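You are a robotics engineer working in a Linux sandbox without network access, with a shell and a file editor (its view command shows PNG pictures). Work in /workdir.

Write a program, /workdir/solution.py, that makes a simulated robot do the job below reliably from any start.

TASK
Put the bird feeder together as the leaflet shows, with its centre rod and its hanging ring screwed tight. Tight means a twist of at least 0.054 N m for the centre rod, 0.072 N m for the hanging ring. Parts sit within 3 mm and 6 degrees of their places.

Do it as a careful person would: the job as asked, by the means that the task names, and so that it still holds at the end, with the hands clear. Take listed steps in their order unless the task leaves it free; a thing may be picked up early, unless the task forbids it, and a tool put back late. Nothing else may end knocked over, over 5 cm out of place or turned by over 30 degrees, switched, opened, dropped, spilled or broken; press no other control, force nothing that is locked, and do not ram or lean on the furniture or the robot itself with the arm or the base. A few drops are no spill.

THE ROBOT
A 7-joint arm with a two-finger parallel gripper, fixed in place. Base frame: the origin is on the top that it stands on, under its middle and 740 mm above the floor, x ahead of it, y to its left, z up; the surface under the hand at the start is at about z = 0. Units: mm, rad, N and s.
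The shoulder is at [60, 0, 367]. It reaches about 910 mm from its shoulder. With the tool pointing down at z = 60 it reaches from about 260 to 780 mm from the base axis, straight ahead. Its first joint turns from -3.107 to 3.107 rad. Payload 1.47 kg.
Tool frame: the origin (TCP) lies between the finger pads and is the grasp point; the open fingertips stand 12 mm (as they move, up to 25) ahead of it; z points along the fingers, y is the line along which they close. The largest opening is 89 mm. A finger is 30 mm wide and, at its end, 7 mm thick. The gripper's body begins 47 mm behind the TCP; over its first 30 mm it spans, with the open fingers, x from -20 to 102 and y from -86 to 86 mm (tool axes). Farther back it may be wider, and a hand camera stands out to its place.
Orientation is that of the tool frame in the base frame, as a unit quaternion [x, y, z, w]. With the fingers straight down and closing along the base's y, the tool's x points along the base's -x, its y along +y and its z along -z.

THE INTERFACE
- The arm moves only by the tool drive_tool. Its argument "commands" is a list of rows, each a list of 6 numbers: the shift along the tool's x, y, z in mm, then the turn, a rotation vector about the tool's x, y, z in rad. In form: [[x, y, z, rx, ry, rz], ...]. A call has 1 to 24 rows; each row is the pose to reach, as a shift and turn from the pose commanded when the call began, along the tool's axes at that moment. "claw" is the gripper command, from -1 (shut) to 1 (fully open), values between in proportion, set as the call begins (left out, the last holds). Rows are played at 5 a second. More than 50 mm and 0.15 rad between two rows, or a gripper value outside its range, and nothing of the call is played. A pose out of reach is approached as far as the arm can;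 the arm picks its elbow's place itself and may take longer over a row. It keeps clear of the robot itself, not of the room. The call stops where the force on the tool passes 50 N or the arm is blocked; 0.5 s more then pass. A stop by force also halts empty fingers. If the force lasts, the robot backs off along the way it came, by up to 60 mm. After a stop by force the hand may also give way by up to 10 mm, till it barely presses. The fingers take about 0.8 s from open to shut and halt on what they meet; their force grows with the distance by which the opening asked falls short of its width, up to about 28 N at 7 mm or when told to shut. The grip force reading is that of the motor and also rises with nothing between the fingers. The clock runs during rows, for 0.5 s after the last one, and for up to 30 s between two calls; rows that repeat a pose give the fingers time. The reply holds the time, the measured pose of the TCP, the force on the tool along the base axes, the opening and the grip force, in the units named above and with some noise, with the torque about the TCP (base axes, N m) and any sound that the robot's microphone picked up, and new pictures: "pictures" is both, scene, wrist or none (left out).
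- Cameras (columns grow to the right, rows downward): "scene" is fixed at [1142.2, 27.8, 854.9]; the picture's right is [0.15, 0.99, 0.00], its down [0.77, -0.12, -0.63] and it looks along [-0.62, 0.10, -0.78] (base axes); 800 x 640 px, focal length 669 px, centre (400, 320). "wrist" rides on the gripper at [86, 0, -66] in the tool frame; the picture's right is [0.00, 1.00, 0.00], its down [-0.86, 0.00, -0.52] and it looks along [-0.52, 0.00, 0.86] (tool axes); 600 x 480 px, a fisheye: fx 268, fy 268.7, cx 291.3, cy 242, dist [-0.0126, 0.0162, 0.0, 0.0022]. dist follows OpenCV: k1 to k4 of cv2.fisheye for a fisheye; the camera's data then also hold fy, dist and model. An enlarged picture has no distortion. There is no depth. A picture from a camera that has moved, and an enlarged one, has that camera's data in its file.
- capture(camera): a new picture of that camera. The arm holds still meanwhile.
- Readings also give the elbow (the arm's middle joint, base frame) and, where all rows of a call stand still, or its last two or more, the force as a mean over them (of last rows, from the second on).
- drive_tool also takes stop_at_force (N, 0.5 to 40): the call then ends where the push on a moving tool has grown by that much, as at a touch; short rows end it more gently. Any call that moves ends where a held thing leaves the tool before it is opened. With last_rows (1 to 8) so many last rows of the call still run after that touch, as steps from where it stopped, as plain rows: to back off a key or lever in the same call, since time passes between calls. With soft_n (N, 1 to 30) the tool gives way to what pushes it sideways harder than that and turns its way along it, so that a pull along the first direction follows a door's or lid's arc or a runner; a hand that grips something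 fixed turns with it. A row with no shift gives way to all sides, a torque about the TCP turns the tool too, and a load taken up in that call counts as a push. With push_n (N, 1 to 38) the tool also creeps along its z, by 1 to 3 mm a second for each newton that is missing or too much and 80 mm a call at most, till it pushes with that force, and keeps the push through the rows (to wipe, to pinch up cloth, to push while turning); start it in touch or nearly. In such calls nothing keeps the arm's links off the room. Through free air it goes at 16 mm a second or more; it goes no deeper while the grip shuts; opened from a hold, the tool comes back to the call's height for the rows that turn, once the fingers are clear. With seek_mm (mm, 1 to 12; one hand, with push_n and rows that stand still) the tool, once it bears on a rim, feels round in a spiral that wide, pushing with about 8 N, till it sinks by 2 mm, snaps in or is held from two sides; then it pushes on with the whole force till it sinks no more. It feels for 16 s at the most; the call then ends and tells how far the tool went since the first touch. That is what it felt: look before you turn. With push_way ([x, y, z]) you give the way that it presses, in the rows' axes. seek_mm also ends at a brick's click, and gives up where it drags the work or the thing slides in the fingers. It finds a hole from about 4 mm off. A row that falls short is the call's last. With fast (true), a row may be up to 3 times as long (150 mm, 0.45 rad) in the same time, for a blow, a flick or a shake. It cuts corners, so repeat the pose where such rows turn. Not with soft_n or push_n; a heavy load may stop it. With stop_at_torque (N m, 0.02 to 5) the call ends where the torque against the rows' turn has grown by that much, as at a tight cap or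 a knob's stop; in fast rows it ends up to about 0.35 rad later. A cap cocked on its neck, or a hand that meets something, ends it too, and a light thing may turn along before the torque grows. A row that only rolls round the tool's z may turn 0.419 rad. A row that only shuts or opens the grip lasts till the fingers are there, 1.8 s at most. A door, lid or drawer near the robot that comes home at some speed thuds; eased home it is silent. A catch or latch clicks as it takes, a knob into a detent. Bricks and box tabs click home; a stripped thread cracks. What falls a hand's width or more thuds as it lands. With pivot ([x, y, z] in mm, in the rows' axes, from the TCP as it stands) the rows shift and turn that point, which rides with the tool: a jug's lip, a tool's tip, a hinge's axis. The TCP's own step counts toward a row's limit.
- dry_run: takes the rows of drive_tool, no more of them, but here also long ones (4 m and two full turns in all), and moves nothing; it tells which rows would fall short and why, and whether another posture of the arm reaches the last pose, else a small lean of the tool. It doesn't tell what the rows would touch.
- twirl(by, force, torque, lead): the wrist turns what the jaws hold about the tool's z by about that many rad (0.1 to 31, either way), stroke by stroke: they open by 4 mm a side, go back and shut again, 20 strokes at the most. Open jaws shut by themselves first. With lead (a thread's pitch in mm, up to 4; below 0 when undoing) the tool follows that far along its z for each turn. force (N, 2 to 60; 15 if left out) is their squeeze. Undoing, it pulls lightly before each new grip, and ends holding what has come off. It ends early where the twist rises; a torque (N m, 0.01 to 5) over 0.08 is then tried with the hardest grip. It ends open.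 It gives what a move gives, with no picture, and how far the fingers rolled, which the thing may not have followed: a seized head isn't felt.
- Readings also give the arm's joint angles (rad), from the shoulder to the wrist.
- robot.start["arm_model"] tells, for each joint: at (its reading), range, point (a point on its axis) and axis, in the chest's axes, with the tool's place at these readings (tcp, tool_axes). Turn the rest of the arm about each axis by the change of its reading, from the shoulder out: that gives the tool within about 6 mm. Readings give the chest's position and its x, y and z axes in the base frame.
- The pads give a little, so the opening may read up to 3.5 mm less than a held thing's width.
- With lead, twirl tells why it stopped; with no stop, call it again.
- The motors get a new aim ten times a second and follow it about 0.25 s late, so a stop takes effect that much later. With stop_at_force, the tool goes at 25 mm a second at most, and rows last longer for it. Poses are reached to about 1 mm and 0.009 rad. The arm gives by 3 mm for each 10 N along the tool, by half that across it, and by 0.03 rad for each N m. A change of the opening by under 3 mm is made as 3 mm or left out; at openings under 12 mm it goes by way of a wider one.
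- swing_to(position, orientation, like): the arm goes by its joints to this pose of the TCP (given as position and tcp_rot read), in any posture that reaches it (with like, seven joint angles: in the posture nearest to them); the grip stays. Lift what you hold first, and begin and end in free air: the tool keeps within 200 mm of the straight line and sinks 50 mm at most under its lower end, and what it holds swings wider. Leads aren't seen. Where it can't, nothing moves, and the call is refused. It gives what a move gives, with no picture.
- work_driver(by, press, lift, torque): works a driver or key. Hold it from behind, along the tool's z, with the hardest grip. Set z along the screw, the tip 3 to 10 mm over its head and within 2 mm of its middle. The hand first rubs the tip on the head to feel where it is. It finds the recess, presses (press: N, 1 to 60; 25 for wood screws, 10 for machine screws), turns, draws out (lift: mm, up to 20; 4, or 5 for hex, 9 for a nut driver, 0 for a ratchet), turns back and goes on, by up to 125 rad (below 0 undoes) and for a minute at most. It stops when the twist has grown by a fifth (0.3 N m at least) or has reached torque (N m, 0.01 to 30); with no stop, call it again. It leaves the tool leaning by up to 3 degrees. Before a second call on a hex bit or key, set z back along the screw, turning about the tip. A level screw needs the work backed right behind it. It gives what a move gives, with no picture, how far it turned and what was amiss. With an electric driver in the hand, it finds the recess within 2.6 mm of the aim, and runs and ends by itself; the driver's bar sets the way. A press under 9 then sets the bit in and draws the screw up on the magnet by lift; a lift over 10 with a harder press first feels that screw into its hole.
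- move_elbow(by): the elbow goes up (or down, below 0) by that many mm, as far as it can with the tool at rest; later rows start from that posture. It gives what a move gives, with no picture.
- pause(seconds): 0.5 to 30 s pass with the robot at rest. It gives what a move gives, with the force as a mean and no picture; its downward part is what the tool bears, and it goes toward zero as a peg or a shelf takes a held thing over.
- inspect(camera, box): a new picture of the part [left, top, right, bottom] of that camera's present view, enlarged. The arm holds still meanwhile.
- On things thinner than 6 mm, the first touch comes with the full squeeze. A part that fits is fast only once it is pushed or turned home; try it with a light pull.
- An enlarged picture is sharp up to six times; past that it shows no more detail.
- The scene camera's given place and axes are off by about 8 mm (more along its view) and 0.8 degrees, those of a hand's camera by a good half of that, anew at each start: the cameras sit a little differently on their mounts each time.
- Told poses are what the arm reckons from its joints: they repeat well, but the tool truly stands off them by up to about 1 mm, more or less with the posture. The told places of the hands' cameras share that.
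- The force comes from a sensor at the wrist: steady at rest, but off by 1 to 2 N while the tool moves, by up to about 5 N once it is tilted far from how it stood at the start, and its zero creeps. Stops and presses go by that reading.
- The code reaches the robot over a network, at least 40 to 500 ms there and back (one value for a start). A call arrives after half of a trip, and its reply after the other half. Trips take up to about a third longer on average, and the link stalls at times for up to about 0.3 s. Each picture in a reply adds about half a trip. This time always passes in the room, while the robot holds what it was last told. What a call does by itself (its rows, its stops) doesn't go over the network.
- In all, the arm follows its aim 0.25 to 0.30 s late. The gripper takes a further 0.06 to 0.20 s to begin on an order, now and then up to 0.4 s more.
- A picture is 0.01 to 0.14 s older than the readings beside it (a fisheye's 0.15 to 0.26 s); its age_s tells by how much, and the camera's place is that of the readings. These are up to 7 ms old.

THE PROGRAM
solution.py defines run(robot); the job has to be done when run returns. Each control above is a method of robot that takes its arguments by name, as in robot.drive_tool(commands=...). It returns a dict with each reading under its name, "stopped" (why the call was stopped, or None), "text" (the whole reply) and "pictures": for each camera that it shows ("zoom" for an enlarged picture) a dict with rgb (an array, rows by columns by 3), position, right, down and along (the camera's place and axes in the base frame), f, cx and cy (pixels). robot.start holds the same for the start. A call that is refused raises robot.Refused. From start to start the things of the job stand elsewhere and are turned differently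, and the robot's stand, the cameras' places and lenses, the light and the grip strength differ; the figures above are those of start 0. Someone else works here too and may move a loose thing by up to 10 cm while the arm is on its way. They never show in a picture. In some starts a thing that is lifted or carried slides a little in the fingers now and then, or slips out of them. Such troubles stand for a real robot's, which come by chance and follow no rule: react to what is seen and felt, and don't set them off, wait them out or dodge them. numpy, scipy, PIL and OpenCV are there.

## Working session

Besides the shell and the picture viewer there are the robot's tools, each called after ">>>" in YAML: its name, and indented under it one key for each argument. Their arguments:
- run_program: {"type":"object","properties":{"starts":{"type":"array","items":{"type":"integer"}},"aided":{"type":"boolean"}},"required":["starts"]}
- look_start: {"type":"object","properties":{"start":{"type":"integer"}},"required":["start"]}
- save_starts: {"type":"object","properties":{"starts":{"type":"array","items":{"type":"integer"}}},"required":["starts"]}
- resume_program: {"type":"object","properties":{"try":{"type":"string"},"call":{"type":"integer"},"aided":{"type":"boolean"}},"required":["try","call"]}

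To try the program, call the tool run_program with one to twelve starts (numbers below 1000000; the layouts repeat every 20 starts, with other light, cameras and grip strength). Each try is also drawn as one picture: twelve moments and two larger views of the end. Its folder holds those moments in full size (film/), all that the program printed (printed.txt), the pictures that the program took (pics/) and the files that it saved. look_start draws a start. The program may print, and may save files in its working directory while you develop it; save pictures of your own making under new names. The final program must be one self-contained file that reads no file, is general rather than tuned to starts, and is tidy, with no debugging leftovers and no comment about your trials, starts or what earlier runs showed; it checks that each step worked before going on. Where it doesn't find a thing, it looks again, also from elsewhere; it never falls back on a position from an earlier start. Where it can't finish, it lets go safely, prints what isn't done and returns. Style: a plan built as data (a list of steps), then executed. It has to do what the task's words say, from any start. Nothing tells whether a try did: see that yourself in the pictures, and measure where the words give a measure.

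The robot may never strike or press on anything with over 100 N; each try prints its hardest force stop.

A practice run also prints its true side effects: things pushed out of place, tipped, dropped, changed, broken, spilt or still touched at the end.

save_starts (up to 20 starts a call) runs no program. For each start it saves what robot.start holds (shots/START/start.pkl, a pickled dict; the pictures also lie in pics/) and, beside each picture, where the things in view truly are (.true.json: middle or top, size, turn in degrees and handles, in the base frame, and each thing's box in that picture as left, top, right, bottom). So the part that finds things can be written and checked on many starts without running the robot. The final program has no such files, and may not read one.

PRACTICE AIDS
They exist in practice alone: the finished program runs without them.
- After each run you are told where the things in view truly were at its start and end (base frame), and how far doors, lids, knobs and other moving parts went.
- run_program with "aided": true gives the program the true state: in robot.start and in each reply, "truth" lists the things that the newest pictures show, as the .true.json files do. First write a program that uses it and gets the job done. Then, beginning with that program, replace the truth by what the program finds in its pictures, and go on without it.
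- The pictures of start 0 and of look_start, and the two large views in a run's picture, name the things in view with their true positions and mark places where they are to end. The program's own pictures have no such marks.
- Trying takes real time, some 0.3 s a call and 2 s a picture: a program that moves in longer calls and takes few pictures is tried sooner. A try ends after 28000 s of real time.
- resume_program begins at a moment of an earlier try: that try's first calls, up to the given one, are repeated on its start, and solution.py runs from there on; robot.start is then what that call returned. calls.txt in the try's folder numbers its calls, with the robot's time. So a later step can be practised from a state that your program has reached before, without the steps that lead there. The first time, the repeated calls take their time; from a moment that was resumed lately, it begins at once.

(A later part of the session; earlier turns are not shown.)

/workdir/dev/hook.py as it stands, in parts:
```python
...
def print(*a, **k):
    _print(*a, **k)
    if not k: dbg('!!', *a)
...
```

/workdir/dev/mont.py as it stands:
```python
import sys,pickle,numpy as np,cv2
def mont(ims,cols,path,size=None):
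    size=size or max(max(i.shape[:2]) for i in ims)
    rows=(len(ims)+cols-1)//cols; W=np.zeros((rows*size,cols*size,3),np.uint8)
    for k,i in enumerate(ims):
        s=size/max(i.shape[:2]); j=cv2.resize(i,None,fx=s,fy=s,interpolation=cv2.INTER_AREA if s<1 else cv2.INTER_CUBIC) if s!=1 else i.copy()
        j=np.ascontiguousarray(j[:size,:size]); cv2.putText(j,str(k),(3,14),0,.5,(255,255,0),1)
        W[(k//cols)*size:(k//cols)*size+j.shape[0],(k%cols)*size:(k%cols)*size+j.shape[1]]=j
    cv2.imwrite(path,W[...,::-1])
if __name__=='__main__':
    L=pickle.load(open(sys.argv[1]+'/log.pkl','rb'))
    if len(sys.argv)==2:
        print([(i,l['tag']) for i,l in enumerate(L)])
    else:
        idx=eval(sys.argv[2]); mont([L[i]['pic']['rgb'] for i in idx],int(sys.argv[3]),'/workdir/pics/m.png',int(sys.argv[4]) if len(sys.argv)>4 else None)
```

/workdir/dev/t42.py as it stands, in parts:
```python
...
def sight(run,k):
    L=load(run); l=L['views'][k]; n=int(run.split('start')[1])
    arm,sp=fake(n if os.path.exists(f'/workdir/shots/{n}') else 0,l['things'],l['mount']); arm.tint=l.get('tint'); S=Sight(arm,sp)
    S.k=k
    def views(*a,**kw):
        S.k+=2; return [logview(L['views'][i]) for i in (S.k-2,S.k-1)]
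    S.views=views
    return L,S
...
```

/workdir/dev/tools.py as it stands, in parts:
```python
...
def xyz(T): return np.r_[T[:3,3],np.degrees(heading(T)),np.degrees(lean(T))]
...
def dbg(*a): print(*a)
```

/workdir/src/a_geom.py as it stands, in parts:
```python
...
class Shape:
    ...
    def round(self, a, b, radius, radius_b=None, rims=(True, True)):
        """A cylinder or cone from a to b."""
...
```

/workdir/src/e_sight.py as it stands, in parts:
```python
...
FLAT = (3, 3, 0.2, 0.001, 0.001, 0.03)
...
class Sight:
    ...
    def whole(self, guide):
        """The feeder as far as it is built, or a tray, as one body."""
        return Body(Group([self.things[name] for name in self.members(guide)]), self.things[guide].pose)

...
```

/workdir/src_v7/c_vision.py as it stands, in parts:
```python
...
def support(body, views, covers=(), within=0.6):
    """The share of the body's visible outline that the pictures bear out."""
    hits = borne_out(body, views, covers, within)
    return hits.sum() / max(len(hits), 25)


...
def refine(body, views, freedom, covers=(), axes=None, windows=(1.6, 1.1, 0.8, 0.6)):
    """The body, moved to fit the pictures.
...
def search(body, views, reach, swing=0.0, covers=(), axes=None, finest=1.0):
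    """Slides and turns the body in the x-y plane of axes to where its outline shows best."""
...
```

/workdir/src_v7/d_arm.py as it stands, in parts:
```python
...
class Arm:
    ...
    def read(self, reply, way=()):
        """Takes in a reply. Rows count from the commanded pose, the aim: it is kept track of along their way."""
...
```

```bash
cd /workdir; cat src/e_sight.py
```

```text
# ---------------------------------------------------------------- finding the things

# Where to look first for the things around the feeder base: in its frame, and how far around.
AROUND_BASE = {"rack": ((220, -90, 0), 90), "tray": ((-260, -20, 0), 90), "leaflet": ((0, 200, 0), 130)}

# How far a fit may be expected to shift and turn a thing.
FLAT = (3, 3, 0.2, 0.001, 0.001, 0.03)
SLIGHT = (1.5, 1.5, 0.5, 0.001, 0.001, 0.012)
SEATED = (0.6, 0.6, 0.6, 0.008, 0.008, 0.015)
IN_PADS = (1.5, 1.5, 0.3, 0.02, 0.02, 0.02)

# Shares of a part's outline that the pictures bear out: it is worth a closer look, it counts as seen, a search ends.
LIKELY, SHOWN, SURE = 0.5, 0.6, 0.68

# A search that finds nothing for sure is made anew from other sides, and over another radius.
SEARCHES = (((1.0, -1.0), 180), ((0.3, -1.7), 250), ((1.7, -0.3), 210))


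def kind_of(name):
    return name.split()[0]


def recognise(view):
    """The base, the trays and the leaflet where one picture shows them, or None."""
    def shown(body):
        return support(body, [view], within=2)

    bases = [search(Body(SHAPES["base"], pose(spot)), [view], 60, np.pi / 4, finest=2) for spot in green_spots(view)]
    for base in sorted(bases, key=shown, reverse=True):
        guesses = [{name: search(Body(SHAPES[name], base.pose @ spin(side) @ pose(place)), [view], reach, 0.25, finest=3)
                    for name, (place, reach) in AROUND_BASE.items()} for side in QUARTERS]
        found = max(guesses, key=lambda guess: sum(map(shown, guess.values())))
        dbg("recognise", "%.2f" % shown(base), xyz(base.pose), ["%.2f" % shown(body) for body in found.values()])
        if shown(base) > 0.5 and np.mean([shown(body) for body in found.values()]) > 0.5:
            return dict(found, base=base)
    return None


def guesses(kind, body, views):
    """Poses to try for a part that was seen at one: the same, end for end, at rest close by, and turned."""
    length = body.lengthwise
    yield from (body, turned(body, body.centre, np.pi * unit(np.cross(length, UP))))
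    for tilt in KINDS[kind].tilts[::-1]:
        yield from hunt(kind, views, body.centre * (1, 1, 0) + 3 * UP, 40, rad(tilt))[:2]
    for twist in (np.pi * UP, 0.5 * length, -0.5 * length, np.pi * length, 0.2 * UP, -0.2 * UP):
        yield turned(body, body.centre, twist)


class Sight:
    """Looks for the things and keeps their places up to date. feeder names the parts that are in place."""

    def __init__(self, arm, space):
        self.arm, self.space, self.things = arm, space, space.things
        self.feeder, self.mistaken, self.fruitless = ["base"], [], 0

    def viewpoint(self, point, distance, side, pitch, earlier):
        """A free tool pose from which the hand camera faces a point, apart from earlier views."""
        joints, eye, ahead = self.arm.joints, self.arm.mount[:3, 3], self.arm.mount[:3, 2]
        options = itertools.product(np.arange(-2.0, 2.01, 0.25), (-0.3, 0, 0.25, 0.5, 0.75, 1.0), (1.0, 1.3, 1.7))
        screens = [self.things[name] for name in ("leaflet", "stand")]
        for turned, tilt, scale in sorted(options, key=lambda o: abs(o[0] - side) + 1.5 * abs(o[1] - pitch) + 2 * o[2]):
            axes = pointing_down(joints.bearing(point) + turned, tilt)
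            tool = pose(point - axes @ (eye + scale * distance * ahead), axes)
            if any(unit(point - view.eye) @ axes @ ahead > np.cos(0.42) for view in earlier):
                continue
            angles = joints.solve(tool)
            if (angles is not None and joints.strain(angles) < 0.25
                    and not any(body.hides(point[None], carry(tool, eye))[0] for body in screens)
                    and self.space.free(tool, angles, WIDEST, 25)):
                return tool
        raise Trouble("no viewpoint is in reach")

    def views(self, points, distance, margin, sides, pitch, slack=0.0):
        """Pictures of some points from several sides, which agree with each other to about slack."""
        views, middle = [], (points.min(0) + points.max(0)) / 2
        for side in sides if self.arm.angles[6] * sides[0] < 0 else sides[::-1]:
            self.space.travel(self.viewpoint(middle, distance, side, pitch, views))
            if self.arm.held:
                self.arm.rest()
            else:
                self.arm.fingers(WIDEST)
            views.append(self.arm.look(points, margin))
            views[-1].slack = slack
        return views

    def views_afar(self, points, margin, sides=(1.0, -1.0)):
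        """Two pictures of a wide area."""
        return self.views(points, 370, margin, sides, 0.25, slack=0.8)

    def covers(self, *names):
        """All that may hide the named things."""
        return self.space.others(*names) + ([self.arm.load] if self.arm.held else [])

    def shows(self, name, body, views):
        """How well the pictures bear out a part's outline and colour, from 0 to 1."""
        colour = colouring(body, views, kind_of(name))[0]
        return support(body, views, self.covers(name)) * min(0.4 + 2 * colour, 1)

    # The first look round

    def sketch(self):
        """Places the base, the trays and the leaflet roughly. As the room isn't known yet, the hand only rises for this."""
        arm = self.arm
        for height in (420, 490):
            arm.line(raised(arm.tool, max(height - arm.tool[2, 3], 0)), rest=2)
            scene = View(arm.robot.capture(camera="scene")["pictures"]["scene"], covers=[arm.hand])
            found = recognise(scene) or recognise(arm.view(arm.robot.capture(camera="wrist")["pictures"]["wrist"]))
            if found:
                self.things.update(found, room=Body(SHAPES["room"], found["rack"].pose))
                for kind, holders in HOLDERS.items():
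                    for number, holder in enumerate(holders, 1):
                        self.things[f"{kind} {number}"] = Body(SHAPES[kind], found["rack"].pose @ holder)
                return scene
        raise Trouble("the feeder base and the trays were not found")

    def calibrate(self):
        """Finds how the hand camera really sits, from pictures of the base all around.

        The base's x is taken away from the robot, so that the panes that are hardest to reach come first.
        """
        base, mount, views, apparent = self.things["base"], self.arm.mount, [], []
        way = -1 if self.arm.angles[6] > 0 else 1
        for side, pitch, reach in ((1.9, 0, 60), (0.7, 0.5, 20), (-0.5, 0, 20), (-1.9, 0, 20)):
            views += self.views(base.vertices, 230, reach, [way * side], pitch)
            base = at_best_range(search(base, views[-1:], reach, 0.08), views[-1], 18)
            base = refine(base, views[-1:], (5, 5, 5, 0.01, 0.01, 0.03), windows=(2, 1.5, 1, 1))
            dbg("base view %.2f" % support(base, views[-1:]), xyz(base.pose))
            if support(base, views[-1:]) < 0.5:
                raise Trouble("the feeder base is not where it was seen")
            apparent.append(base.pose)
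            base = Body(base.shape, level(base.pose))

        def unpack(numbers):
            return mount @ nudge(numbers[:6], (6,) * 3 + (0.01,) * 3), base.pose @ nudge(numbers[6:], (9, 9, 0.15, 0, 0, 0.03))

        def placed(numbers):
            camera, place = unpack(numbers)
            return [view.pose @ inv(view.tool @ camera) @ place for view in views]

        numbers = fit_outlines([(base.shape, view, ()) for view in views], placed, 12, (1.0, 1.5, 1.0, 1.0, 0.8, 0.8), apparent)
        dbg("calibrated", np.array([support(Body(base.shape, at), [view], within=0.9) for at, view in zip(placed(numbers), views)]), xyz(unpack(numbers)[1]))
        if min(support(Body(base.shape, at), [view], within=0.9) for at, view in zip(placed(numbers), views)) < 0.6:
            raise Trouble("the pictures of the feeder base do not agree")
        self.arm.mount, place = unpack(numbers)
        table = sample(views[1].colours(), views[1].project(base.centre + 108 * around(UP, 60)))
        self.arm.tint = np.median(table, 0) * (1, 1, 0)
        shift = (place - self.things["base"].pose)[:3, 3] * (1, 1, 0)
        for body in self.space.others("base", *FIXED):
            body.pose = shifted(body.pose, shift)
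        outward = self.arm.joints.bearing(place[:3, 3])
        self.things["base"].pose = level(place) @ spin(min(QUARTERS, key=lambda side: abs(wrap(heading(place) + side - outward))))

    def survey(self):
        """Finds the base, the trays, the leaflet and the parts."""
        scene = self.sketch()
        self.calibrate()
        for tray in ("rack", "tray"):
            views = self.relocate(tray, 60)
            names = [step.name for step in PLAN[::-1] if (kind_of(step.name) in HOLDERS) == (tray == "rack")]
            lost = [name for name in names if name not in self.things or self.near(name, self.things[name].pose, views)[0] < SHOWN]
            dbg("survey", tray, xyz(self.things[tray].pose), "lost", lost)
            for name in lost:
                self.things.pop(name, None)
            for name in lost:
                shown, body = self.spot(name, views, self.things[tray].centre, 230)
                if shown > LIKELY:
                    self.things[name] = body
        measured = [self.things["base"], *self.space.others("base", "leaflet", *FIXED)]
        register(scene, Body(Group(measured), measured[0].pose), 60)
        self.things["leaflet"] = search(self.things["leaflet"], [scene], 35, 0.08, finest=2)
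        self.arm.scene = scene

    # The base and the trays

    def members(self, guide):
        return self.feeder if guide == "base" else [guide]

    def whole(self, guide):
        """The feeder as far as it is built, or a tray, as one body."""
        return Body(Group([self.things[name] for name in self.members(guide)]), self.things[guide].pose)

    def follow(self, guide, views):
        """The pose in which the feeder or a tray appears in pictures, or None if it is not about where it was."""
        body, covers = self.whole(guide), self.covers(*self.members(guide))
        if len(borne_out(body, views, covers)) < 30:
            return body.pose
        seen, shown = refit(body, views, SLIGHT, covers, 6, 0.05)
        dbg("follow", guide, "%.2f" % shown, (xyz(seen.pose) - xyz(body.pose))[:4])
        if shown < 0.42:
            return None
        self.space.move(guide, seen.pose)
        return seen.pose

    def relocate(self, guide, reach=110.0):
        """Looks for the feeder or a tray from two sides, and once more over a wider area if in doubt; returns the pictures."""
        for reach, enough in ((reach, SHOWN), (130, LIKELY)):
            body = self.whole(guide)
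            views = self.views_afar(body.vertices, reach)
            fits = [refine(search(body, views, part, part / 300), views, FLAT) for part in (reach / 2, reach)]
            shown, seen = max(((support(fit, views, within=1.2), fit) for fit in fits), key=score)
            dbg("relocate", guide, "%.2f" % shown, xyz(seen.pose), [round(support(fit, views, within=1.2), 2) for fit in fits])
            if shown > enough:
                self.space.move(guide, seen.pose)
                return views
        raise Trouble(f"the {guide} was not found")

    # The parts

    def near(self, name, place, views):
        """How well a part shows very near a pose, upright or leaning in a holder; and the part as it is seen there."""
        body, covers, wobble = Body(SHAPES[kind_of(name)], place), self.covers(name), KINDS[kind_of(name)].wobble
        fits = []
        for angle in {0, wobble, -wobble}:
            seen = refine(turned(body, carry(place, 9 * UP), angle * place[:3, 0]), views, SEATED, covers)
            fits.append((support(seen, views, covers) - 0.1 * (angle != 0), seen))
        return max(fits, key=score)

    def above(self, name, place, views, reach):
        """The same for a part that may not have sunk all the way down to the pose."""
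        lifted = best_of([Body(SHAPES[kind_of(name)], place)], views, self.covers(name), np.outer(np.arange(2, reach), UP), 1.0)
        down, up = (self.near(name, at, views) for at in (place, lifted.pose))
        dbg("above", name, "%.2f" % down[0], (down[1].pose - place)[:3, 3], "%.2f" % up[0], (up[1].pose - place)[2, 3].round(1))
        return up if up[0] > down[0] + 0.12 else down

    def fit_loose(self, name, body, views, reach):
        """How well a loose part shows, and the part: standing on the floor under it, or else leaning."""
        covers, length = self.covers(name), KINDS[kind_of(name)].length
        if length and lean(body.pose) > np.pi / 2:
            body = Body(body.shape, body.pose @ upended(length))
        leaning = lean_into_place(body, views, covers, reach)
        fits = [(self.shows(name, leaning, views) - 0.08, leaning)] if lean(leaning.pose) > 0.06 else []
        for start in (body, leaning):
            if lean(start.pose) < 0.3:
                standing = Body(body.shape, level(start.pose, self.space.floor_at(start.centre)))
                standing = refine(search(standing, views, reach, 0.25, covers), views, FLAT, covers)
                standing.pose = level(standing.pose, self.space.floor_at(standing.centre))
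                fits.append((self.shows(name, standing, views), standing))
        best = max(fits, key=score)[1]
        return self.shows(name, best, views), best

    def doubt(self, shown, body):
        """A sighting counts for less where one like it has proved false."""
        return shown - 0.15 * sum(other.shape is body.shape and alike(body, other) for other in self.mistaken), body

    def spot(self, name, views, middle, reach, best=(0, None)):
        """The best sighting of a part whose place isn't known. The holders come first, and what could not rest so last."""
        kind, bare = kind_of(name), [view.without(self.covers(name)) for view in views]
        for holder in (self.things["rack"].pose @ holder for holder in HOLDERS.get(kind, ())):
            if self.space.vacant(kind, holder, name):
                shown, body = self.near(name, holder, views)
                best = max(best, self.doubt(shown + 0.12, body), key=score)
        for tilt in KINDS[kind].tilts:
            if best[0] < (0.62 if tilt and kind not in HOLDERS else 0.8):
                for body in hunt(kind, bare, middle * (1, 1, 0) + 3 * UP, reach, rad(tilt)):
                    if best[0] < 0.8:
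                        shown, body = self.fit_loose(name, body, bare, 9)
                        dbg("  loose %.2f" % shown, xyz(body.pose), self.space.steady(name, body))
                        best = max(best, self.doubt(shown * (1 if self.space.steady(name, body) else 0.6), body), key=score)
        dbg("spot", name, "%.2f" % best[0], best[1] and xyz(best[1].pose))
        return best

    def find(self, step, place):
        """Looks for a part around a place, then all over the work: in its seat, in a holder or loose."""
        name, best, (sides, radius) = step.name, (0, None), SEARCHES[self.fruitless % len(SEARCHES)]
        middles = sorted((self.things[guide].centre for guide in GUIDES), key=lambda middle: norm(middle - place))
        for middle in (place, *middles):
            middle = middle * (1, 1, 0) + 20 * UP
            views = self.views_afar(middle + radius * around(UP, 8), 20, sides)
            for guide in GUIDES:
                if norm(self.things[guide].centre - middle) < 220 and self.follow(guide, views) is None:
                    self.relocate(guide)
            seat = self.things["base"].pose @ step.seat
            turns = np.arange(0, np.pi, 0.2) if name == "ring" else [0]
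            finds = [self.above(name, seat @ spin(angle), views, step.mouth - seat[2, 3]) for angle in turns]
            best = max([best, *(self.doubt(*find) for find in finds if find[0] > SHOWN)], key=score)
            best = self.spot(name, views, middle, radius + 30, best)
            if best[0] > SURE:
                break
        self.fruitless += best[0] < SURE
        if best[0] < LIKELY:
            self.mistaken.clear()
            raise Trouble("the part was not found")
        self.things[name] = best[1]

    def keep(self, name, shown, body, complaint):
        """Notes a part's place if it shows well enough there, and else forgets it."""
        if shown < SHOWN:
            raise Trouble(complaint, self.forget(name))
        self.things[name] = body

    def forget(self, name):
        """Gives up a part's place as false; returns where that was."""
        self.mistaken.append(self.things.pop(name))
        return self.mistaken[-1].centre

    def study(self, name):
        """Measures a part that lies or leans, from three sides and close by. A pose in which it could not rest counts less."""
        body, best, covers = self.things[name], (0, None), self.covers(name)
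        views = self.views(body.vertices, 220, 25, (1.5, 0.0, -1.5), 0.1, slack=0.6)
        for count, guess in enumerate(guesses(kind_of(name), body, views)):
            seen = by_its_ends(self.fit_loose(name, guess, views, 8)[1], views, covers)
            best = max(best, (support(seen, views, covers) - 0.15 * (not self.space.steady(name, seen)), seen), key=score)
            dbg("study", name, "%.2f" % support(seen, views, covers), xyz(seen.pose), seen.centre, self.space.steady(name, seen))
            if count and best[0] > 0.86:
                break
        self.keep(name, *best, "the part is not where it was seen")

    def confirm(self, name):
        """Measures a part from where the hand hovers over it. A standing pane shows edge on: what bears it tells more."""
        body, guide = self.things[name], self.space.bearer(self.things[name].centre)
        if guide and body.shape.clear and lean(body.pose) < 0.2:
            return self.check(name, guide, inv(self.things[guide].pose) @ body.pose, 3)
        views = [self.arm.look(body.vertices, 14)]
        seen, shown = refit(body, views, FLAT, self.covers(name), 5, 0.06)
        dbg("confirm", name, "%.2f" % shown, (xyz(seen.pose) - xyz(body.pose))[:4])
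        self.keep(name, shown, seen, "the part is not where it was seen")

    def check(self, name, guide, seat, reach):
        """Looks whether a part stands at a pose in the guide's frame, or above it."""
        views = [self.arm.look(self.things[name].vertices, 20), self.arm.look(self.whole(guide).vertices, 10)]
        frame = self.follow(guide, views)
        if frame is None:
            views = self.relocate(guide)
            frame = self.things[guide].pose
        shown, seen = self.above(name, frame @ seat, views, reach)
        seen.pose = self.things[guide].pose @ inv(frame) @ seen.pose
        self.keep(name, shown, seen, "the part does not show in its place")

    def side_view(self, guide, frame):
        """The fixed camera's view of the part in the fingers, set right by the feeder or the tray under it."""
        points = self.arm.load.vertices
        under = guide and Body(self.whole(guide).shape, frame)
        if under:
            points = np.r_[points, under.vertices[norm((under.vertices - points.mean(0))[:, :2], axis=1) < 110]]
        view = self.arm.watch(points, 15)
        if under:
            register(view, under, 6, self.covers(*self.members(guide)))
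            dbg("side view %.2f" % support(under, [view], self.covers(*self.members(guide))), carry(inv(view.pose), under.centre) - carry(inv(self.arm.scene.pose), under.centre), 1000 * turn_of(inv(view.pose) @ self.arm.scene.pose))
        view.slack = 0.7 if under else 2.0
        return view

    def measure_load(self, views, grip, doubted=False):
        """Measures how the part sits in the fingers, where it may have slid or rolled; tells whether it shows there."""
        load, covers = self.arm.load, self.space.others()
        pads = pose(carry(load.pose, grip.point), self.arm.tool[:3, :3] @ turn((np.pi / 2, 0, 0)))
        for reach, swing in ((8, 0.2), (25, 1.2)):
            rivals = [search(load, views, reach, swing, covers, pads, 0.7), load]
            for k, axis in itertools.product((0, 1), np.eye(3)):
                pivot, axis = carry(rivals[k].pose, grip.point), rivals[k].pose[:3, :3] @ axis
                if abs(axis @ pads[:3, 2]) < 0.3:
                    rolls = [turned(rivals[k], pivot, angle * axis) for angle in grid(swing, 0.025)]
                    rivals[k] = best_of(rolls, views, covers, np.zeros((1, 3)), 1.0)
            slides = np.r_[np.outer(either(4, 8, 12), UP), np.outer(either(2.5, 5, 8), unit(np.cross(pads[:3, 2], UP)))]
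            rivals += [Body(load.shape, shifted(load.pose, slide)) for slide in slides]
            seen, shown = best_fit(load, rivals, views, IN_PADS, covers, pads, 4 if doubted else 12)
            if shown > 0.7:
                break
        dbg("load %.2f" % shown, (inv(pads) @ seen.pose @ inv(load.pose) @ pads)[:3, 3], np.degrees(turn_of(inv(pads) @ seen.pose @ inv(load.pose) @ pads)), ["%.2f/%d" % (support(seen, [view], covers), len(borne_out(seen, [view], covers))) for view in views])
        if shown > 0.5:
            self.arm.hold(load.shape, seen.pose)
        return shown > 0.5

    def review(self):
        """Looks at the finished feeder from three sides; names the parts that do not show in their places."""
        views = self.views(self.whole("base").vertices, 330, 15, (1.7, 0.0, -1.7), 0.5)
        if self.follow("base", views) is None:
            return list(self.feeder)
        hits = {name: borne_out(self.things[name], views, self.covers(name), 1.5) for name in self.feeder}
        dbg("review", {name: (len(hit), round(hit.mean(), 2) if len(hit) else 0) for name, hit in hits.items()})
        return [name for name, hit in hits.items() if len(hit) > 30 and hit.mean() < 0.3]
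```

```bash
cd /workdir; cat src/g_job.py src/z_run.py
```

```text
# ---------------------------------------------------------------- the job

ATTEMPTS = 24
TOUCH = 8.0
PITCH = 1.0

# While screwing, the hand aims this much too low: its push keeps the base from turning along.
PRESS = 3.0

# Where a part that has landed on a rim is tried next.
POKES = [np.eye(4), spin(0.014), spin(-0.014),
         *(pose(way) for way in 0.9 * around(UP, 4)), *(pose(way) for way in 1.8 * around(UP, 8))]

# A thread is turned to an ample multiple of its least twist; if the fingers slip before, the lesser one will do.
AMPLE, ENOUGH = 1.75, 1.35


class Job:
    def __init__(self, robot):
        self.arm = Arm(robot)
        self.space = Space(self.arm)
        self.things = self.space.things
        self.sight = Sight(self.arm, self.space)
        self.planner = Planner(self.space)
        self.move, self.misses, self.passed, self.tight = None, 0, collections.Counter(), set()

    @property
    def grip(self):
        """The grip as the part now sits in the fingers."""
        return replace(self.move.grip, tool=inv(self.arm.held.pose))

    def withdraw(self):
        """Draws the hand, and what it holds, out from among the things."""
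        arm = self.arm
        for _ in range(8):
            if self.space.hand_clear(arm.tool, arm.opening, 4) and norm(arm.force) < 10:
                return
            arm.line(raised(arm.tool, 25) if arm.held else backed(arm.tool, 25), 5, stop_at_force=15)

    # Taking and letting go

    def hover(self, name, part, grip):
        """Goes to where the open fingers point at a part; part is its pose, turned to suit the grip."""
        self.things[name].pose = part
        if abs(self.arm.opening - grip.opening) > 3:
            self.arm.fingers(grip.opening)
        self.space.travel(backed(part @ grip.tool, HOVER))
        self.arm.rest()

    def reach(self, name, grip):
        arm, tool = self.arm, self.things[name].pose @ grip.tool
        arm.line(backed(tool, 40), rest=0)
        if not arm.line(tool, 4, stop_at_force=7) and apart(arm.tool, tool) > 2.5:
            self.back_off(grip, "the fingers met something on their way")

    def clamp(self, name, grip):
        self.arm.fingers(KINDS[kind_of(name)].shut)
        dbg("gap", self.arm.opening, self.arm.force)
        if not -min(3.8, 0.6 * grip.width) < self.arm.opening - grip.width < 2.5:
            self.back_off(grip, "the fingers did not close on the part")

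    def back_off(self, grip, complaint=None):
        """Opens the fingers and draws them back; with a complaint, that grip is trusted less from now on."""
        arm, tool = self.arm, self.arm.tool
        if arm.opening < grip.opening - 3:
            arm.fingers(grip.opening)
        arm.line(backed(tool, 25), 8, rest=0)
        arm.line(backed(tool, HOVER), rest=3)
        if complaint:
            self.planner.failed.append(tool)
            raise Trouble(complaint)

    def pass_over(self, name):
        """Takes a spare part in place of one without a grip. When all have had their turn, it is looked for anew."""
        things = self.things
        spares = [other for other in things if kind_of(other) == kind_of(name) and other not in self.sight.feeder]
        self.passed[name] += 1
        if self.passed[name] % len(spares):
            things.update(zip(spares, np.roll([things[other] for other in spares], 1)))
        else:
            self.sight.forget(name)

    def pick(self, step):
        """Takes the part, or else a spare one of its kind, and lifts it clear. If it slides far at that, it is put back."""
        arm, name, things = self.arm, step.name, self.things
        if lean(things[name].pose) > KINDS[kind_of(name)].wobble + 0.06:
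            self.sight.study(name)
        self.move = move = self.planner.choose(step)
        if move is None:
            self.pass_over(name)
            raise Trouble("no grip is in reach")
        dbg("plan", name, "final" if move.place.final else move.place.guide, "grip", KINDS[kind_of(name)].grips.index(move.grip), xyz(move.start @ move.grip.tool)[:4])
        self.hover(name, move.start, move.grip)
        self.sight.confirm(name)
        if apart(things[name].pose, move.start) > 5:
            return
        lift = self.planner.lift(name)
        self.reach(name, move.grip)
        self.clamp(name, move.grip)
        arm.hold(things[name].shape, things.pop(name).pose)
        arm.held.pose[1, 3] = inv(move.grip.tool)[1, 3]
        try:
            lifted = arm.line(shifted(arm.tool, lift), 5, stop_at_force=14)
        except Trouble:
            if arm.held:
                self.let_down()
            raise
        if not lifted:
            raise Trouble(f"the lift was stopped: {arm.stopped}")

    # Putting

    def aim(self, step):
        """Brings the part over its place and measures both; returns the pose that it is to end in."""
        arm = self.arm
        for _ in range(4):
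            place, seat = self.move.place, self.move.seat
            goal = self.planner.frame(place) @ seat
            tool = goal @ inv(arm.held.pose)
            self.space.travel(raised(tool, place.entry + 20))
            arm.rest()
            close = arm.look(np.r_[arm.load.vertices, raised(goal, place.entry)[:3, 3] + 30 * around(UP, 6)], 10)
            frame = self.planner.frame(place)
            if place.guide:
                frame = self.sight.follow(place.guide, [close, arm.look(self.sight.whole(place.guide).vertices, 10)])
            if frame is None:
                self.sight.relocate(place.guide)
                self.replan(step)
                continue
            views = [close, self.sight.side_view(place.guide, frame)]
            if not self.sight.measure_load(views, self.move.grip, doubted=self.misses > 1):
                arm.fingers(0)
                raise Trouble("the part does not show in the fingers")
            goal = frame @ seat
            if distance(goal @ inv(arm.held.pose), tool) < 8:
                return goal
            self.replan(step)
        raise Trouble("the part and its place do not keep still")

    def replan(self, step, direct=True):
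        """Plans anew for the part as it now sits in the fingers."""
        move = self.planner.choose(step, self.grip, direct)
        dbg("replan", move and (move.place.final, move.place.guide))
        if move is None:
            raise Trouble("no place is in reach with this grip")
        self.move = move

    def lower(self, goal, place, depth):
        """Lowers the part into its place.

        It feels for the seat by as much as depth. Where it lands on a rim, it is lifted off and tried a little aside.
        A touch higher than any rim shows that it hangs lower in the fingers than it seemed.
        """
        arm, height, pokes = self.arm, place.entry + 20, list(POKES)
        while pokes:
            tried = goal @ pokes.pop(0)
            tool = tried @ inv(arm.held.pose)
            arm.line(raised(tool, height), 6)
            arm.line(raised(tool, -depth), 1.5, rest=0, stop_at_force=TOUCH)
            before, height = height, (arm.load.pose - goal)[2, 3]
            dbg("lower", (arm.load.pose - goal)[:3, 3], arm.force)
            if height < -3:
                raise Trouble("nothing bears the part in its place")
            if height > place.entry + 3:
                arm.hold(arm.held.shape, raised(arm.load.pose, place.entry - height))
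                height = place.entry
            if height < place.play:
                return
            if height < before - 7 and len(pokes) < len(POKES) - 1:
                goal, pokes = tried, POKES[1:]
            height += 2.5
        raise Trouble("the part does not go in")

    def put(self, step):
        """Sets the part in its place, lets go and looks at it. After repeated misses it is set aside for a new grip."""
        arm, name = self.arm, step.name
        self.misses += 1
        if self.misses > 6:
            raise Trouble("the part was set down", self.set_down(name))
        if self.misses == 4:
            self.replan(step, direct=False)
        goal = self.aim(step)
        place, seat = self.move.place, self.move.seat
        self.lower(goal, place, 0 if place.drop or KINDS[kind_of(name)].shut else 8)
        if place.final and step.thread:
            seat = seat @ spin(-self.start_thread(name))
        self.things[name], arm.held, self.misses = arm.load, None, 0
        self.back_off(self.move.grip)
        if place.guide:
            self.sight.check(name, place.guide, raised(seat, -place.drop), place.entry + place.drop + 4)
        else:
            self.sight.study(name)

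    def set_down(self, name):
        """Sets the part on a free spot just as it is held; returns where that was."""
        arm, bearing = self.arm, self.arm.joints.bearing
        for spot in (place.seat[:3, 3] for place in self.planner.spots(name, 0, [0])):
            tool = spin(bearing(spot) - bearing(arm.tool[:3, 3])) @ arm.tool
            load = Body(arm.held.shape, tool @ arm.held.pose)
            tool = shifted(tool, spot + 15 * UP - (*load.centre[:2], load.vertices[:, 2].min()))
            angles = arm.joints.solve(tool)
            if angles is not None and self.space.free(tool, angles, self.move.grip.opening, 3):
                self.space.travel(raised(tool, 40))
                self.let_down()
                return spot
        raise Trouble("there is no room to set the part down")

    def let_down(self):
        """Lowers the part until something bears it, and lets go."""
        arm = self.arm
        arm.line(raised(arm.tool, -30 - arm.load.vertices[:, 2].min()), 2, stop_at_force=TOUCH)
        arm.held, self.misses = None, 0
        self.back_off(self.move.grip)

    # Screwing

    def start_thread(self, name):
        """Gives a part on its thread a first turn, as far as its grip allows; returns the angle."""
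        arm, grip = self.arm, self.grip
        start = arm.aim @ arm.held.pose
        poses = [raised(start @ spin(-angle), -0.5 - PITCH * angle / (2 * np.pi)) for angle in np.arange(0, 1.5, 0.1)]
        poses = poses[:1] + list(itertools.takewhile(lambda part: self.planner.effort(name, part, grip, UP) < 4, poses[1:]))
        arm.path([part @ grip.tool for part in poses], stop_at_force=12)
        dbg("start thread", len(poses), arm.force, arm.moment, arm.stopped)
        return heading(inv(arm.load.pose) @ start)

    def stroke(self, step, position, zero):
        """Turns to the end of the wrist's way, and on by small steps if the part resists; tells whether it is tight."""
        arm, twists = self.arm, []
        arm.roll(max(np.pi / 2 - arm.joints.wrist_turn(arm.aim), 0), position, 0.3, stop_at_torque=0.08)
        dbg("stroke", arm.tool[:3, 3] - position, arm.force, round(arm.moment[2] - zero, 3), "STOP" if arm.stopped else "")
        if not arm.stopped and arm.moment[2] - zero < 0.6 * step.twist:
            return False
        for _ in range(8):
            arm.roll(0.1, position, 0.3)
            twists.append(arm.moment[2] - zero)
            if sum(twist > AMPLE * step.twist for twist in twists) == 2:
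                break
        dbg("twists", np.array(twists) * 1000)
        return np.mean(sorted(twists)[-3:]) > ENOUGH * step.twist

    def on_axis(self, name):
        """A part's pose in the base's frame, set upright on the centre line."""
        local = inv(self.things["base"].pose) @ self.things[name].pose
        return pose(local[2, 3] * UP, (0, 0, heading(local)))

    def screw(self, step):
        """Screws a part home that stands on its thread, half a turn to each grip."""
        arm, name, part, base = self.arm, step.name, self.things[step.name], self.things["base"]
        grip, wrist_turn = KINDS[kind_of(name)].grips[0], arm.joints.wrist_turn
        around_it = replace(grip, width=2 * norm(part.shape.vertices[:, :2], axis=1).max())
        self.hover(name, self.planner.cheapest(name, base.pose @ self.on_axis(name), grip, UP)[1], grip)
        self.sight.check(name, "base", self.on_axis(name), 6)
        part = self.things[name]
        part.pose = base.pose @ self.on_axis(name)
        self.reach(name, grip)
        for _ in range(2 * step.thread + 10):
            zero, start, position = arm.moment[2], wrist_turn(arm.aim), (part.pose @ grip.tool)[:3, 3]
            self.clamp(name, grip)
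            tight = self.stroke(step, position - PRESS * UP, zero)
            angle = wrist_turn(arm.aim) - start
            sunk = min(PITCH * angle / (2 * np.pi), (part.pose - step.seat)[2, 3])
            part.pose = raised(part.pose @ spin(-angle), -sunk)
            if tight:
                dbg("tight with", (part.pose - step.seat)[2, 3].round(2), "mm left")
                self.back_off(around_it)
                self.sight.check(name, "base", level(self.on_axis(name), step.seat[2, 3]), step.thread + 2)
                if (self.things[name].pose - step.seat)[2, 3] > 2.6:
                    raise Trouble("the part is tight but not down")
                return self.tight.add(name)
            arm.fingers(around_it.opening)
            arm.roll(-np.pi * (wrist_turn(arm.aim) > 0.9), position - sunk * UP, 0.39)
        self.back_off(around_it, "the part does not get tight")

    # The steps

    def is_home(self, step):
        """Whether the part stands in its seat, or on its thread."""
        miss = inv(self.things["base"].pose @ step.seat) @ self.things[step.name].pose
        if step.thread:
            return norm(miss[:2, 3]) < 6 and lean(miss) < 0.2 and miss[2, 3] < step.thread + 3
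        return norm(miss[:3, 3]) < 2.6 and lean(miss) < 0.07

    def survey(self):
        for _ in range(3):
            try:
                return self.sight.survey()
            except Trouble as trouble:
                print(f"looking round: {trouble}")
        raise Trouble("the things of the job were not found")

    def fit(self, step):
        """Does whatever the part needs next, until it is in its place."""
        name = step.name
        clue = self.things["rack" if kind_of(name) in HOLDERS else "tray"].centre
        for _ in range(ATTEMPTS):
            try:
                self.withdraw()
                if self.arm.held:
                    self.put(step)
                elif name not in self.things:
                    self.sight.find(step, clue)
                elif not self.is_home(step):
                    self.pick(step)
                elif step.thread and name not in self.tight:
                    self.screw(step)
                else:
                    seat = level(self.on_axis(name), step.seat[2, 3]) if step.thread else step.seat
                    self.things[name].pose = self.things["base"].pose @ seat
                    return self.sight.feeder.append(name)
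            except Trouble as trouble:
                print(f"{name}: {trouble}")
                clue = clue if trouble.place is None else trouble.place
        raise Trouble(f"the {name} could not be fitted")

    def leave(self, name):
        """Sets down what is still in the fingers, on a free spot or else right below, and lifts the hand clear."""
        arm = self.arm
        with contextlib.suppress(Trouble):
            self.withdraw()
            if arm.held:
                self.set_down(name)
        with contextlib.suppress(Trouble):
            if arm.held:
                self.let_down()
        arm.line(raised(arm.tool, max(300 - arm.tool[2, 3], 0)), 5, stop_at_force=15)


def run(robot):
    job = Job(robot)
    undone = [step.name for step in PLAN]
    try:
        job.survey()
        for step in PLAN:
            job.fit(step)
            undone.remove(step.name)
        undone = job.sight.review()
    except (Trouble, robot.Refused) as trouble:
        print(f"stopped: {trouble}")
        job.leave(undone[0] if undone else None)
    print(f"not done: {', '.join(undone)}" if undone else "the feeder is complete")
```

```bash
cd /workdir; cat dev/t52.py; echo ------; cat dev/t42.py; ls runs | tail -30
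```

```text
# replay the survey on logged views with the present code
from t42 import *
import tools
for run in sys.argv[1:]:
    txt=open(f'/workdir/runs/{run}/dbg.log').read()
    k=int(re.search(r'p(\d+) survey rack',txt).group(1))-1
    L,S=sight(run,k); print('==',run); t=time.time(); msgs=[]; tools.dbg=lambda *a:msgs.append(a)
    for tray in ("rack","tray"):
        views=S.relocate(tray,30)
        names = [step.name for step in PLAN[::-1] if (kind_of(step.name) in HOLDERS) == (tray == "rack")]
        lost = [name for name in names if name not in S.things or S.near(name, S.things[name].pose, views)[0] < SHOWN]
        for name in lost: S.things.pop(name,None)
        for name in lost:
            msgs.clear(); sh,b=S.spot(name,views,S.things[tray].centre,230)
            if sh>LIKELY: S.things[name]=b
            uns=[m for m in msgs if m[0].startswith('  loose') and not m[2] and float(m[0].split()[1])>.45]
            if tray=='rack' or uns or sh<.6: print('  ',name,'%.2f'%sh,b and xyz(b.pose),'UNSTEADY' if uns else '',*[(m[0].split()[1],m[1].round().tolist()) for m in uns],flush=True)
------
# replay the survey (after calibration) on logged views
from tools import *
import re,time
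def sight(run,k):
    L=load(run); l=L['views'][k]; n=int(run.split('start')[1])
    arm,sp=fake(n if os.path.exists(f'/workdir/shots/{n}') else 0,l['things'],l['mount']); arm.tint=l.get('tint'); S=Sight(arm,sp)
    S.k=k
    def views(*a,**kw):
        S.k+=2; return [logview(L['views'][i]) for i in (S.k-2,S.k-1)]
    S.views=views
    return L,S
import os
if __name__=='__main__':
  for run in sys.argv[1:]:
    txt=open(f'/workdir/runs/{run}/dbg.log').read()
    k=int(re.search(r'p(\d+) survey rack',txt).group(1))-1
    L,S=sight(run,k); print('==',run); t=time.time()
    for tray in ("rack","tray"):
        views=S.relocate(tray,30)
        names = [step.name for step in PLAN[::-1] if (kind_of(step.name) in HOLDERS) == (tray == "rack")]
        lost = [name for name in names if name not in S.things or S.near(name, S.things[name].pose, views)[0] < SHOWN]
        for name in lost: S.things.pop(name,None)
        for name in lost: S.spot(name,views,S.things[tray].centre,230)
    print('%.0f s'%(time.time()-t))
025_start58
026_start60
026_start61
026_start62
026_start63
026_start68
026_start69
026_start70
026_start71
026_start73
026_start76
026_start77
026_start79
027_start80
027_start83
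027_start90
027_start93
027_start96
028_start120
028_start121
028_start124
028_start125
028_start128
028_start130
028_start131
028_start134
028_start136
028_start137
028_start139
028_start96
```

```bash
cd /workdir/dev; sed -i 's/relocate(tray,30)/relocate(tray,60)/' t42.py t52.py; head -30 tools.py; cat > t80.py <<'E'
# replay relocate only
from t42 import *
import tools
for run in sys.argv[1:]:
    txt=open(f'/workdir/runs/{run}/dbg.log').read()
    k=int(re.search(r'p(\d+) survey rack',txt).group(1))-1
    L,S=sight(run,k); t=time.time(); msgs=[]; tools.dbg=lambda *a:msgs.append(a)
    old=[l.split('relocate')[1].strip() for l in txt.splitlines() if ' relocate ' in l][:2]
    print('==',run,old)
    for tray in ("rack","tray"):
        body=S.whole(tray); views=S.views()
        fits=[refine(search(body,views,part,part/300),views,FLAT) for part in (30,60)]
        print('  ',tray,[('%.2f'%support(f,views,within=1.2),xyz(f.pose)[[0,1,3]].round(1).tolist()) for f in fits],'%.0fs'%(time.time()-t),flush=True)
E
timeout 560 python3 t80.py 028_start120 028_start121 028_start124 028_start125 028_start128 028_start130 028_start131 028_start134 028_start136 028_start137 028_start139 028_start96 2>&1 | tail -60
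```

```text
import sys,pickle,glob,json; sys.path.insert(0,'/workdir/dev')
import numpy as np
np.set_printoptions(precision=2,suppress=True,linewidth=200)
for f in sorted(glob.glob('/workdir/src/*.py')): exec(compile(open(f).read(),f,'exec'),globals())
from mont import mont
M0=np.array([[0,1,0],[-.8557,0,-.5175],[-.5175,0,.8557]]).T; m0=np.array([86,0,-66.])
def overlay(view,bodies,covers=(),crop=True,size=600,pad=15,gamma=1):
    U=[view.project(visible_edges(b,view,covers,3)[0]) for b in bodies]; A=np.vstack(U)
    lo,hi=np.zeros(2,int),view.size
    if crop and len(A): lo=np.maximum(A.min(0)-pad,0).astype(int); hi=np.minimum(A.max(0)+pad,view.size).astype(int)
    im=view.rgb[lo[1]:hi[1],lo[0]:hi[0]]; k=size/max(im.shape[:2]); im=cv2.resize(im,None,fx=k,fy=k,interpolation=cv2.INTER_CUBIC)
    if gamma!=1: im=(255*(im/255.)**gamma).astype(np.uint8)
    for j,V in enumerate(U):
        for u in (V-lo+.5)*k-.5: cv2.circle(im,tuple((u*16).astype(int).tolist()),11,[(255,0,255),(0,255,255),(255,255,0)][j%3],-1,16,4)
    return im
def oldview(l,cal=pickle.load(open('/workdir/dev/cal0.pkl','rb'))):
    if l['camera']=='scene': return View(l['pic'])
    T=told_pose(l['pic'])[:3,:3]@M0.T
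    return View(l['pic'],pose(l['pic']['position']-T@m0-[1.2,-1.2,0],T),pose(m0+cal[3:],turn(cal[:3])@M0))
def start(s): return pickle.load(open(f'/workdir/shots/{s}/start.pkl','rb'))
def truth(s): return json.load(open(f'/workdir/shots/{s}/pics/000_scene.true.json'))['things']
def show(ims,cols=3,size=None): mont(ims,min(cols,len(ims)),'/workdir/pics/m.png',size)
def xyz(T): return np.r_[T[:3,3],np.degrees(heading(T)),np.degrees(lean(T))]
def load(run):
    import os
    d=f'/workdir/runs/{run}/'; L=pickle.load(open(d+'log.pkl','rb')) if os.path.exists(d+'log.pkl') else {}
    if 'views' not in L:
        L['views']=[]
        with open(d+'log.stream','rb') as f:
            while f.peek(1): L['views'].append(pickle.load(f))
== 028_start120 ['rack 0.53 [464.27 288.75   0.08 134.61   0.03]', 'tray 1.00 [ 714.42 -141.36    0.25  132.41    0.12]']
   rack [('0.49', [464.0, 288.1, 134.6]), ('0.80', [430.6, 255.5, 134.6])] 2s
   tray [('0.86', [714.3, -141.6, 132.6]), ('0.84', [714.4, -141.8, 132.5])] 3s
== 028_start121 ['rack 0.74 [502.9  254.25   0.37 134.94   0.06]', 'tray 1.00 [ 772.09 -154.59    0.11  135.02    0.05]']
   rack [('0.75', [502.5, 253.8, 134.9]), ('0.76', [502.5, 253.8, 134.9])] 2s
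   tray [('1.00', [772.0, -154.6, 135.0]), ('1.00', [772.0, -154.6, 135.0])] 2s
== 028_start124 ['rack 0.79 [432.09 254.79   0.74 134.78   0.02]', 'tray 0.98 [ 702.21 -158.35    0.62  134.83    0.03]']
   rack [('0.82', [431.5, 254.1, 134.8]), ('0.81', [431.5, 254.1, 134.8])] 2s
   tray [('0.99', [701.5, -158.5, 134.9]), ('0.99', [703.4, -156.5, 134.9])] 2s
== 028_start125 ['rack 0.77 [678.94 134.17   0.65  44.92   0.03]', 'tray 1.00 [ 269.91 -148.24    0.33   46.1     0.04]']
   rack [('0.78', [678.0, 134.0, 44.9]), ('0.78', [678.0, 134.0, 44.9])] 2s
   tray [('0.94', [269.1, -147.8, 46.1]), ('0.94', [269.2, -147.8, 46.1])] 3s
== 028_start128 ['rack 0.72 [502.42 253.53   0.54 134.68   0.05]', 'tray 0.97 [ 780.13 -144.89    0.55  137.21    0.04]']
   rack [('0.66', [501.4, 253.4, 134.7]), ('0.66', [501.4, 253.4, 134.7])] 2s
   tray [('0.89', [779.5, -144.5, 137.1]), ('0.88', [779.4, -144.6, 137.1])] 3s
== 028_start130 ['rack 0.70 [499.88 325.87   0.31 134.03   0.08]', 'tray 1.00 [784.14 -76.43   0.22 134.32   0.05]']
   rack [('0.68', [499.1, 325.8, 134.1]), ('0.68', [499.2, 325.9, 134.0])] 2s
   tray [('0.99', [783.6, -76.4, 134.4]), ('0.97', [781.2, -73.9, 134.4])] 3s
== 028_start131 ['rack 0.69 [432.13 253.93   0.42 134.75   0.07]', 'tray 1.00 [ 699.61 -156.94    0.13  134.82    0.06]']
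   rack [('0.67', [431.8, 253.6, 134.7]), ('0.67', [431.7, 253.4, 134.7])] 2s
   tray [('1.00', [699.5, -156.9, 134.9]), ('1.00', [699.4, -156.9, 134.9])] 3s
== 028_start134 ['rack 0.81 [502.44 325.11   0.32 135.1    0.06]', 'tray 1.00 [773.65 -67.68  -0.05 127.23   0.03]']
   rack [('0.81', [502.1, 324.8, 135.1]), ('0.81', [502.1, 324.8, 135.1])] 2s
   tray [('1.00', [773.8, -67.6, 127.2]), ('1.00', [773.8, -67.6, 127.2])] 3s
== 028_start136 ['rack 0.80 [432.55 254.3    0.29 134.55   0.03]', 'tray 1.00 [ 717.51 -137.95   -0.24  135.01    0.02]']
   rack [('0.76', [431.9, 254.5, 134.6]), ('0.78', [432.0, 254.3, 134.5])] 2s
   tray [('1.00', [717.6, -138.2, 135.1]), ('1.00', [717.6, -138.2, 135.1])] 3s
== 028_start137 ['rack 0.73 [436.28 256.5    0.53 135.18   0.07]', 'tray 1.00 [ 699.86 -157.29    0.28  134.93    0.06]']
   rack [('0.74', [435.8, 256.1, 135.2]), ('0.74', [435.8, 256.1, 135.2])] 2s
   tray [('1.00', [699.4, -157.4, 134.9]), ('1.00', [701.4, -155.4, 134.9])] 3s
== 028_start139 ['rack 0.78 [502.39 255.35   0.4  135.14   0.06]', 'tray 0.97 [ 771.59 -153.92    0.26  135.2     0.05]']
   rack [('0.79', [501.9, 254.9, 135.2]), ('0.79', [502.0, 254.9, 135.1])] 2s
   tray [('0.94', [771.8, -154.6, 135.2]), ('0.94', [771.8, -154.6, 135.2])] 2s
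== 028_start96 ['rack 0.77 [431.96 255.54   0.57 135.     0.06]', 'tray 1.00 [ 719.52 -139.51    0.67  135.62    0.03]']
   rack [('0.80', [431.4, 254.9, 135.0]), ('0.80', [431.4, 254.9, 135.0])] 2s
   tray [('1.00', [718.6, -139.8, 135.5]), ('1.00', [718.6, -139.8, 135.5])] 2s
```

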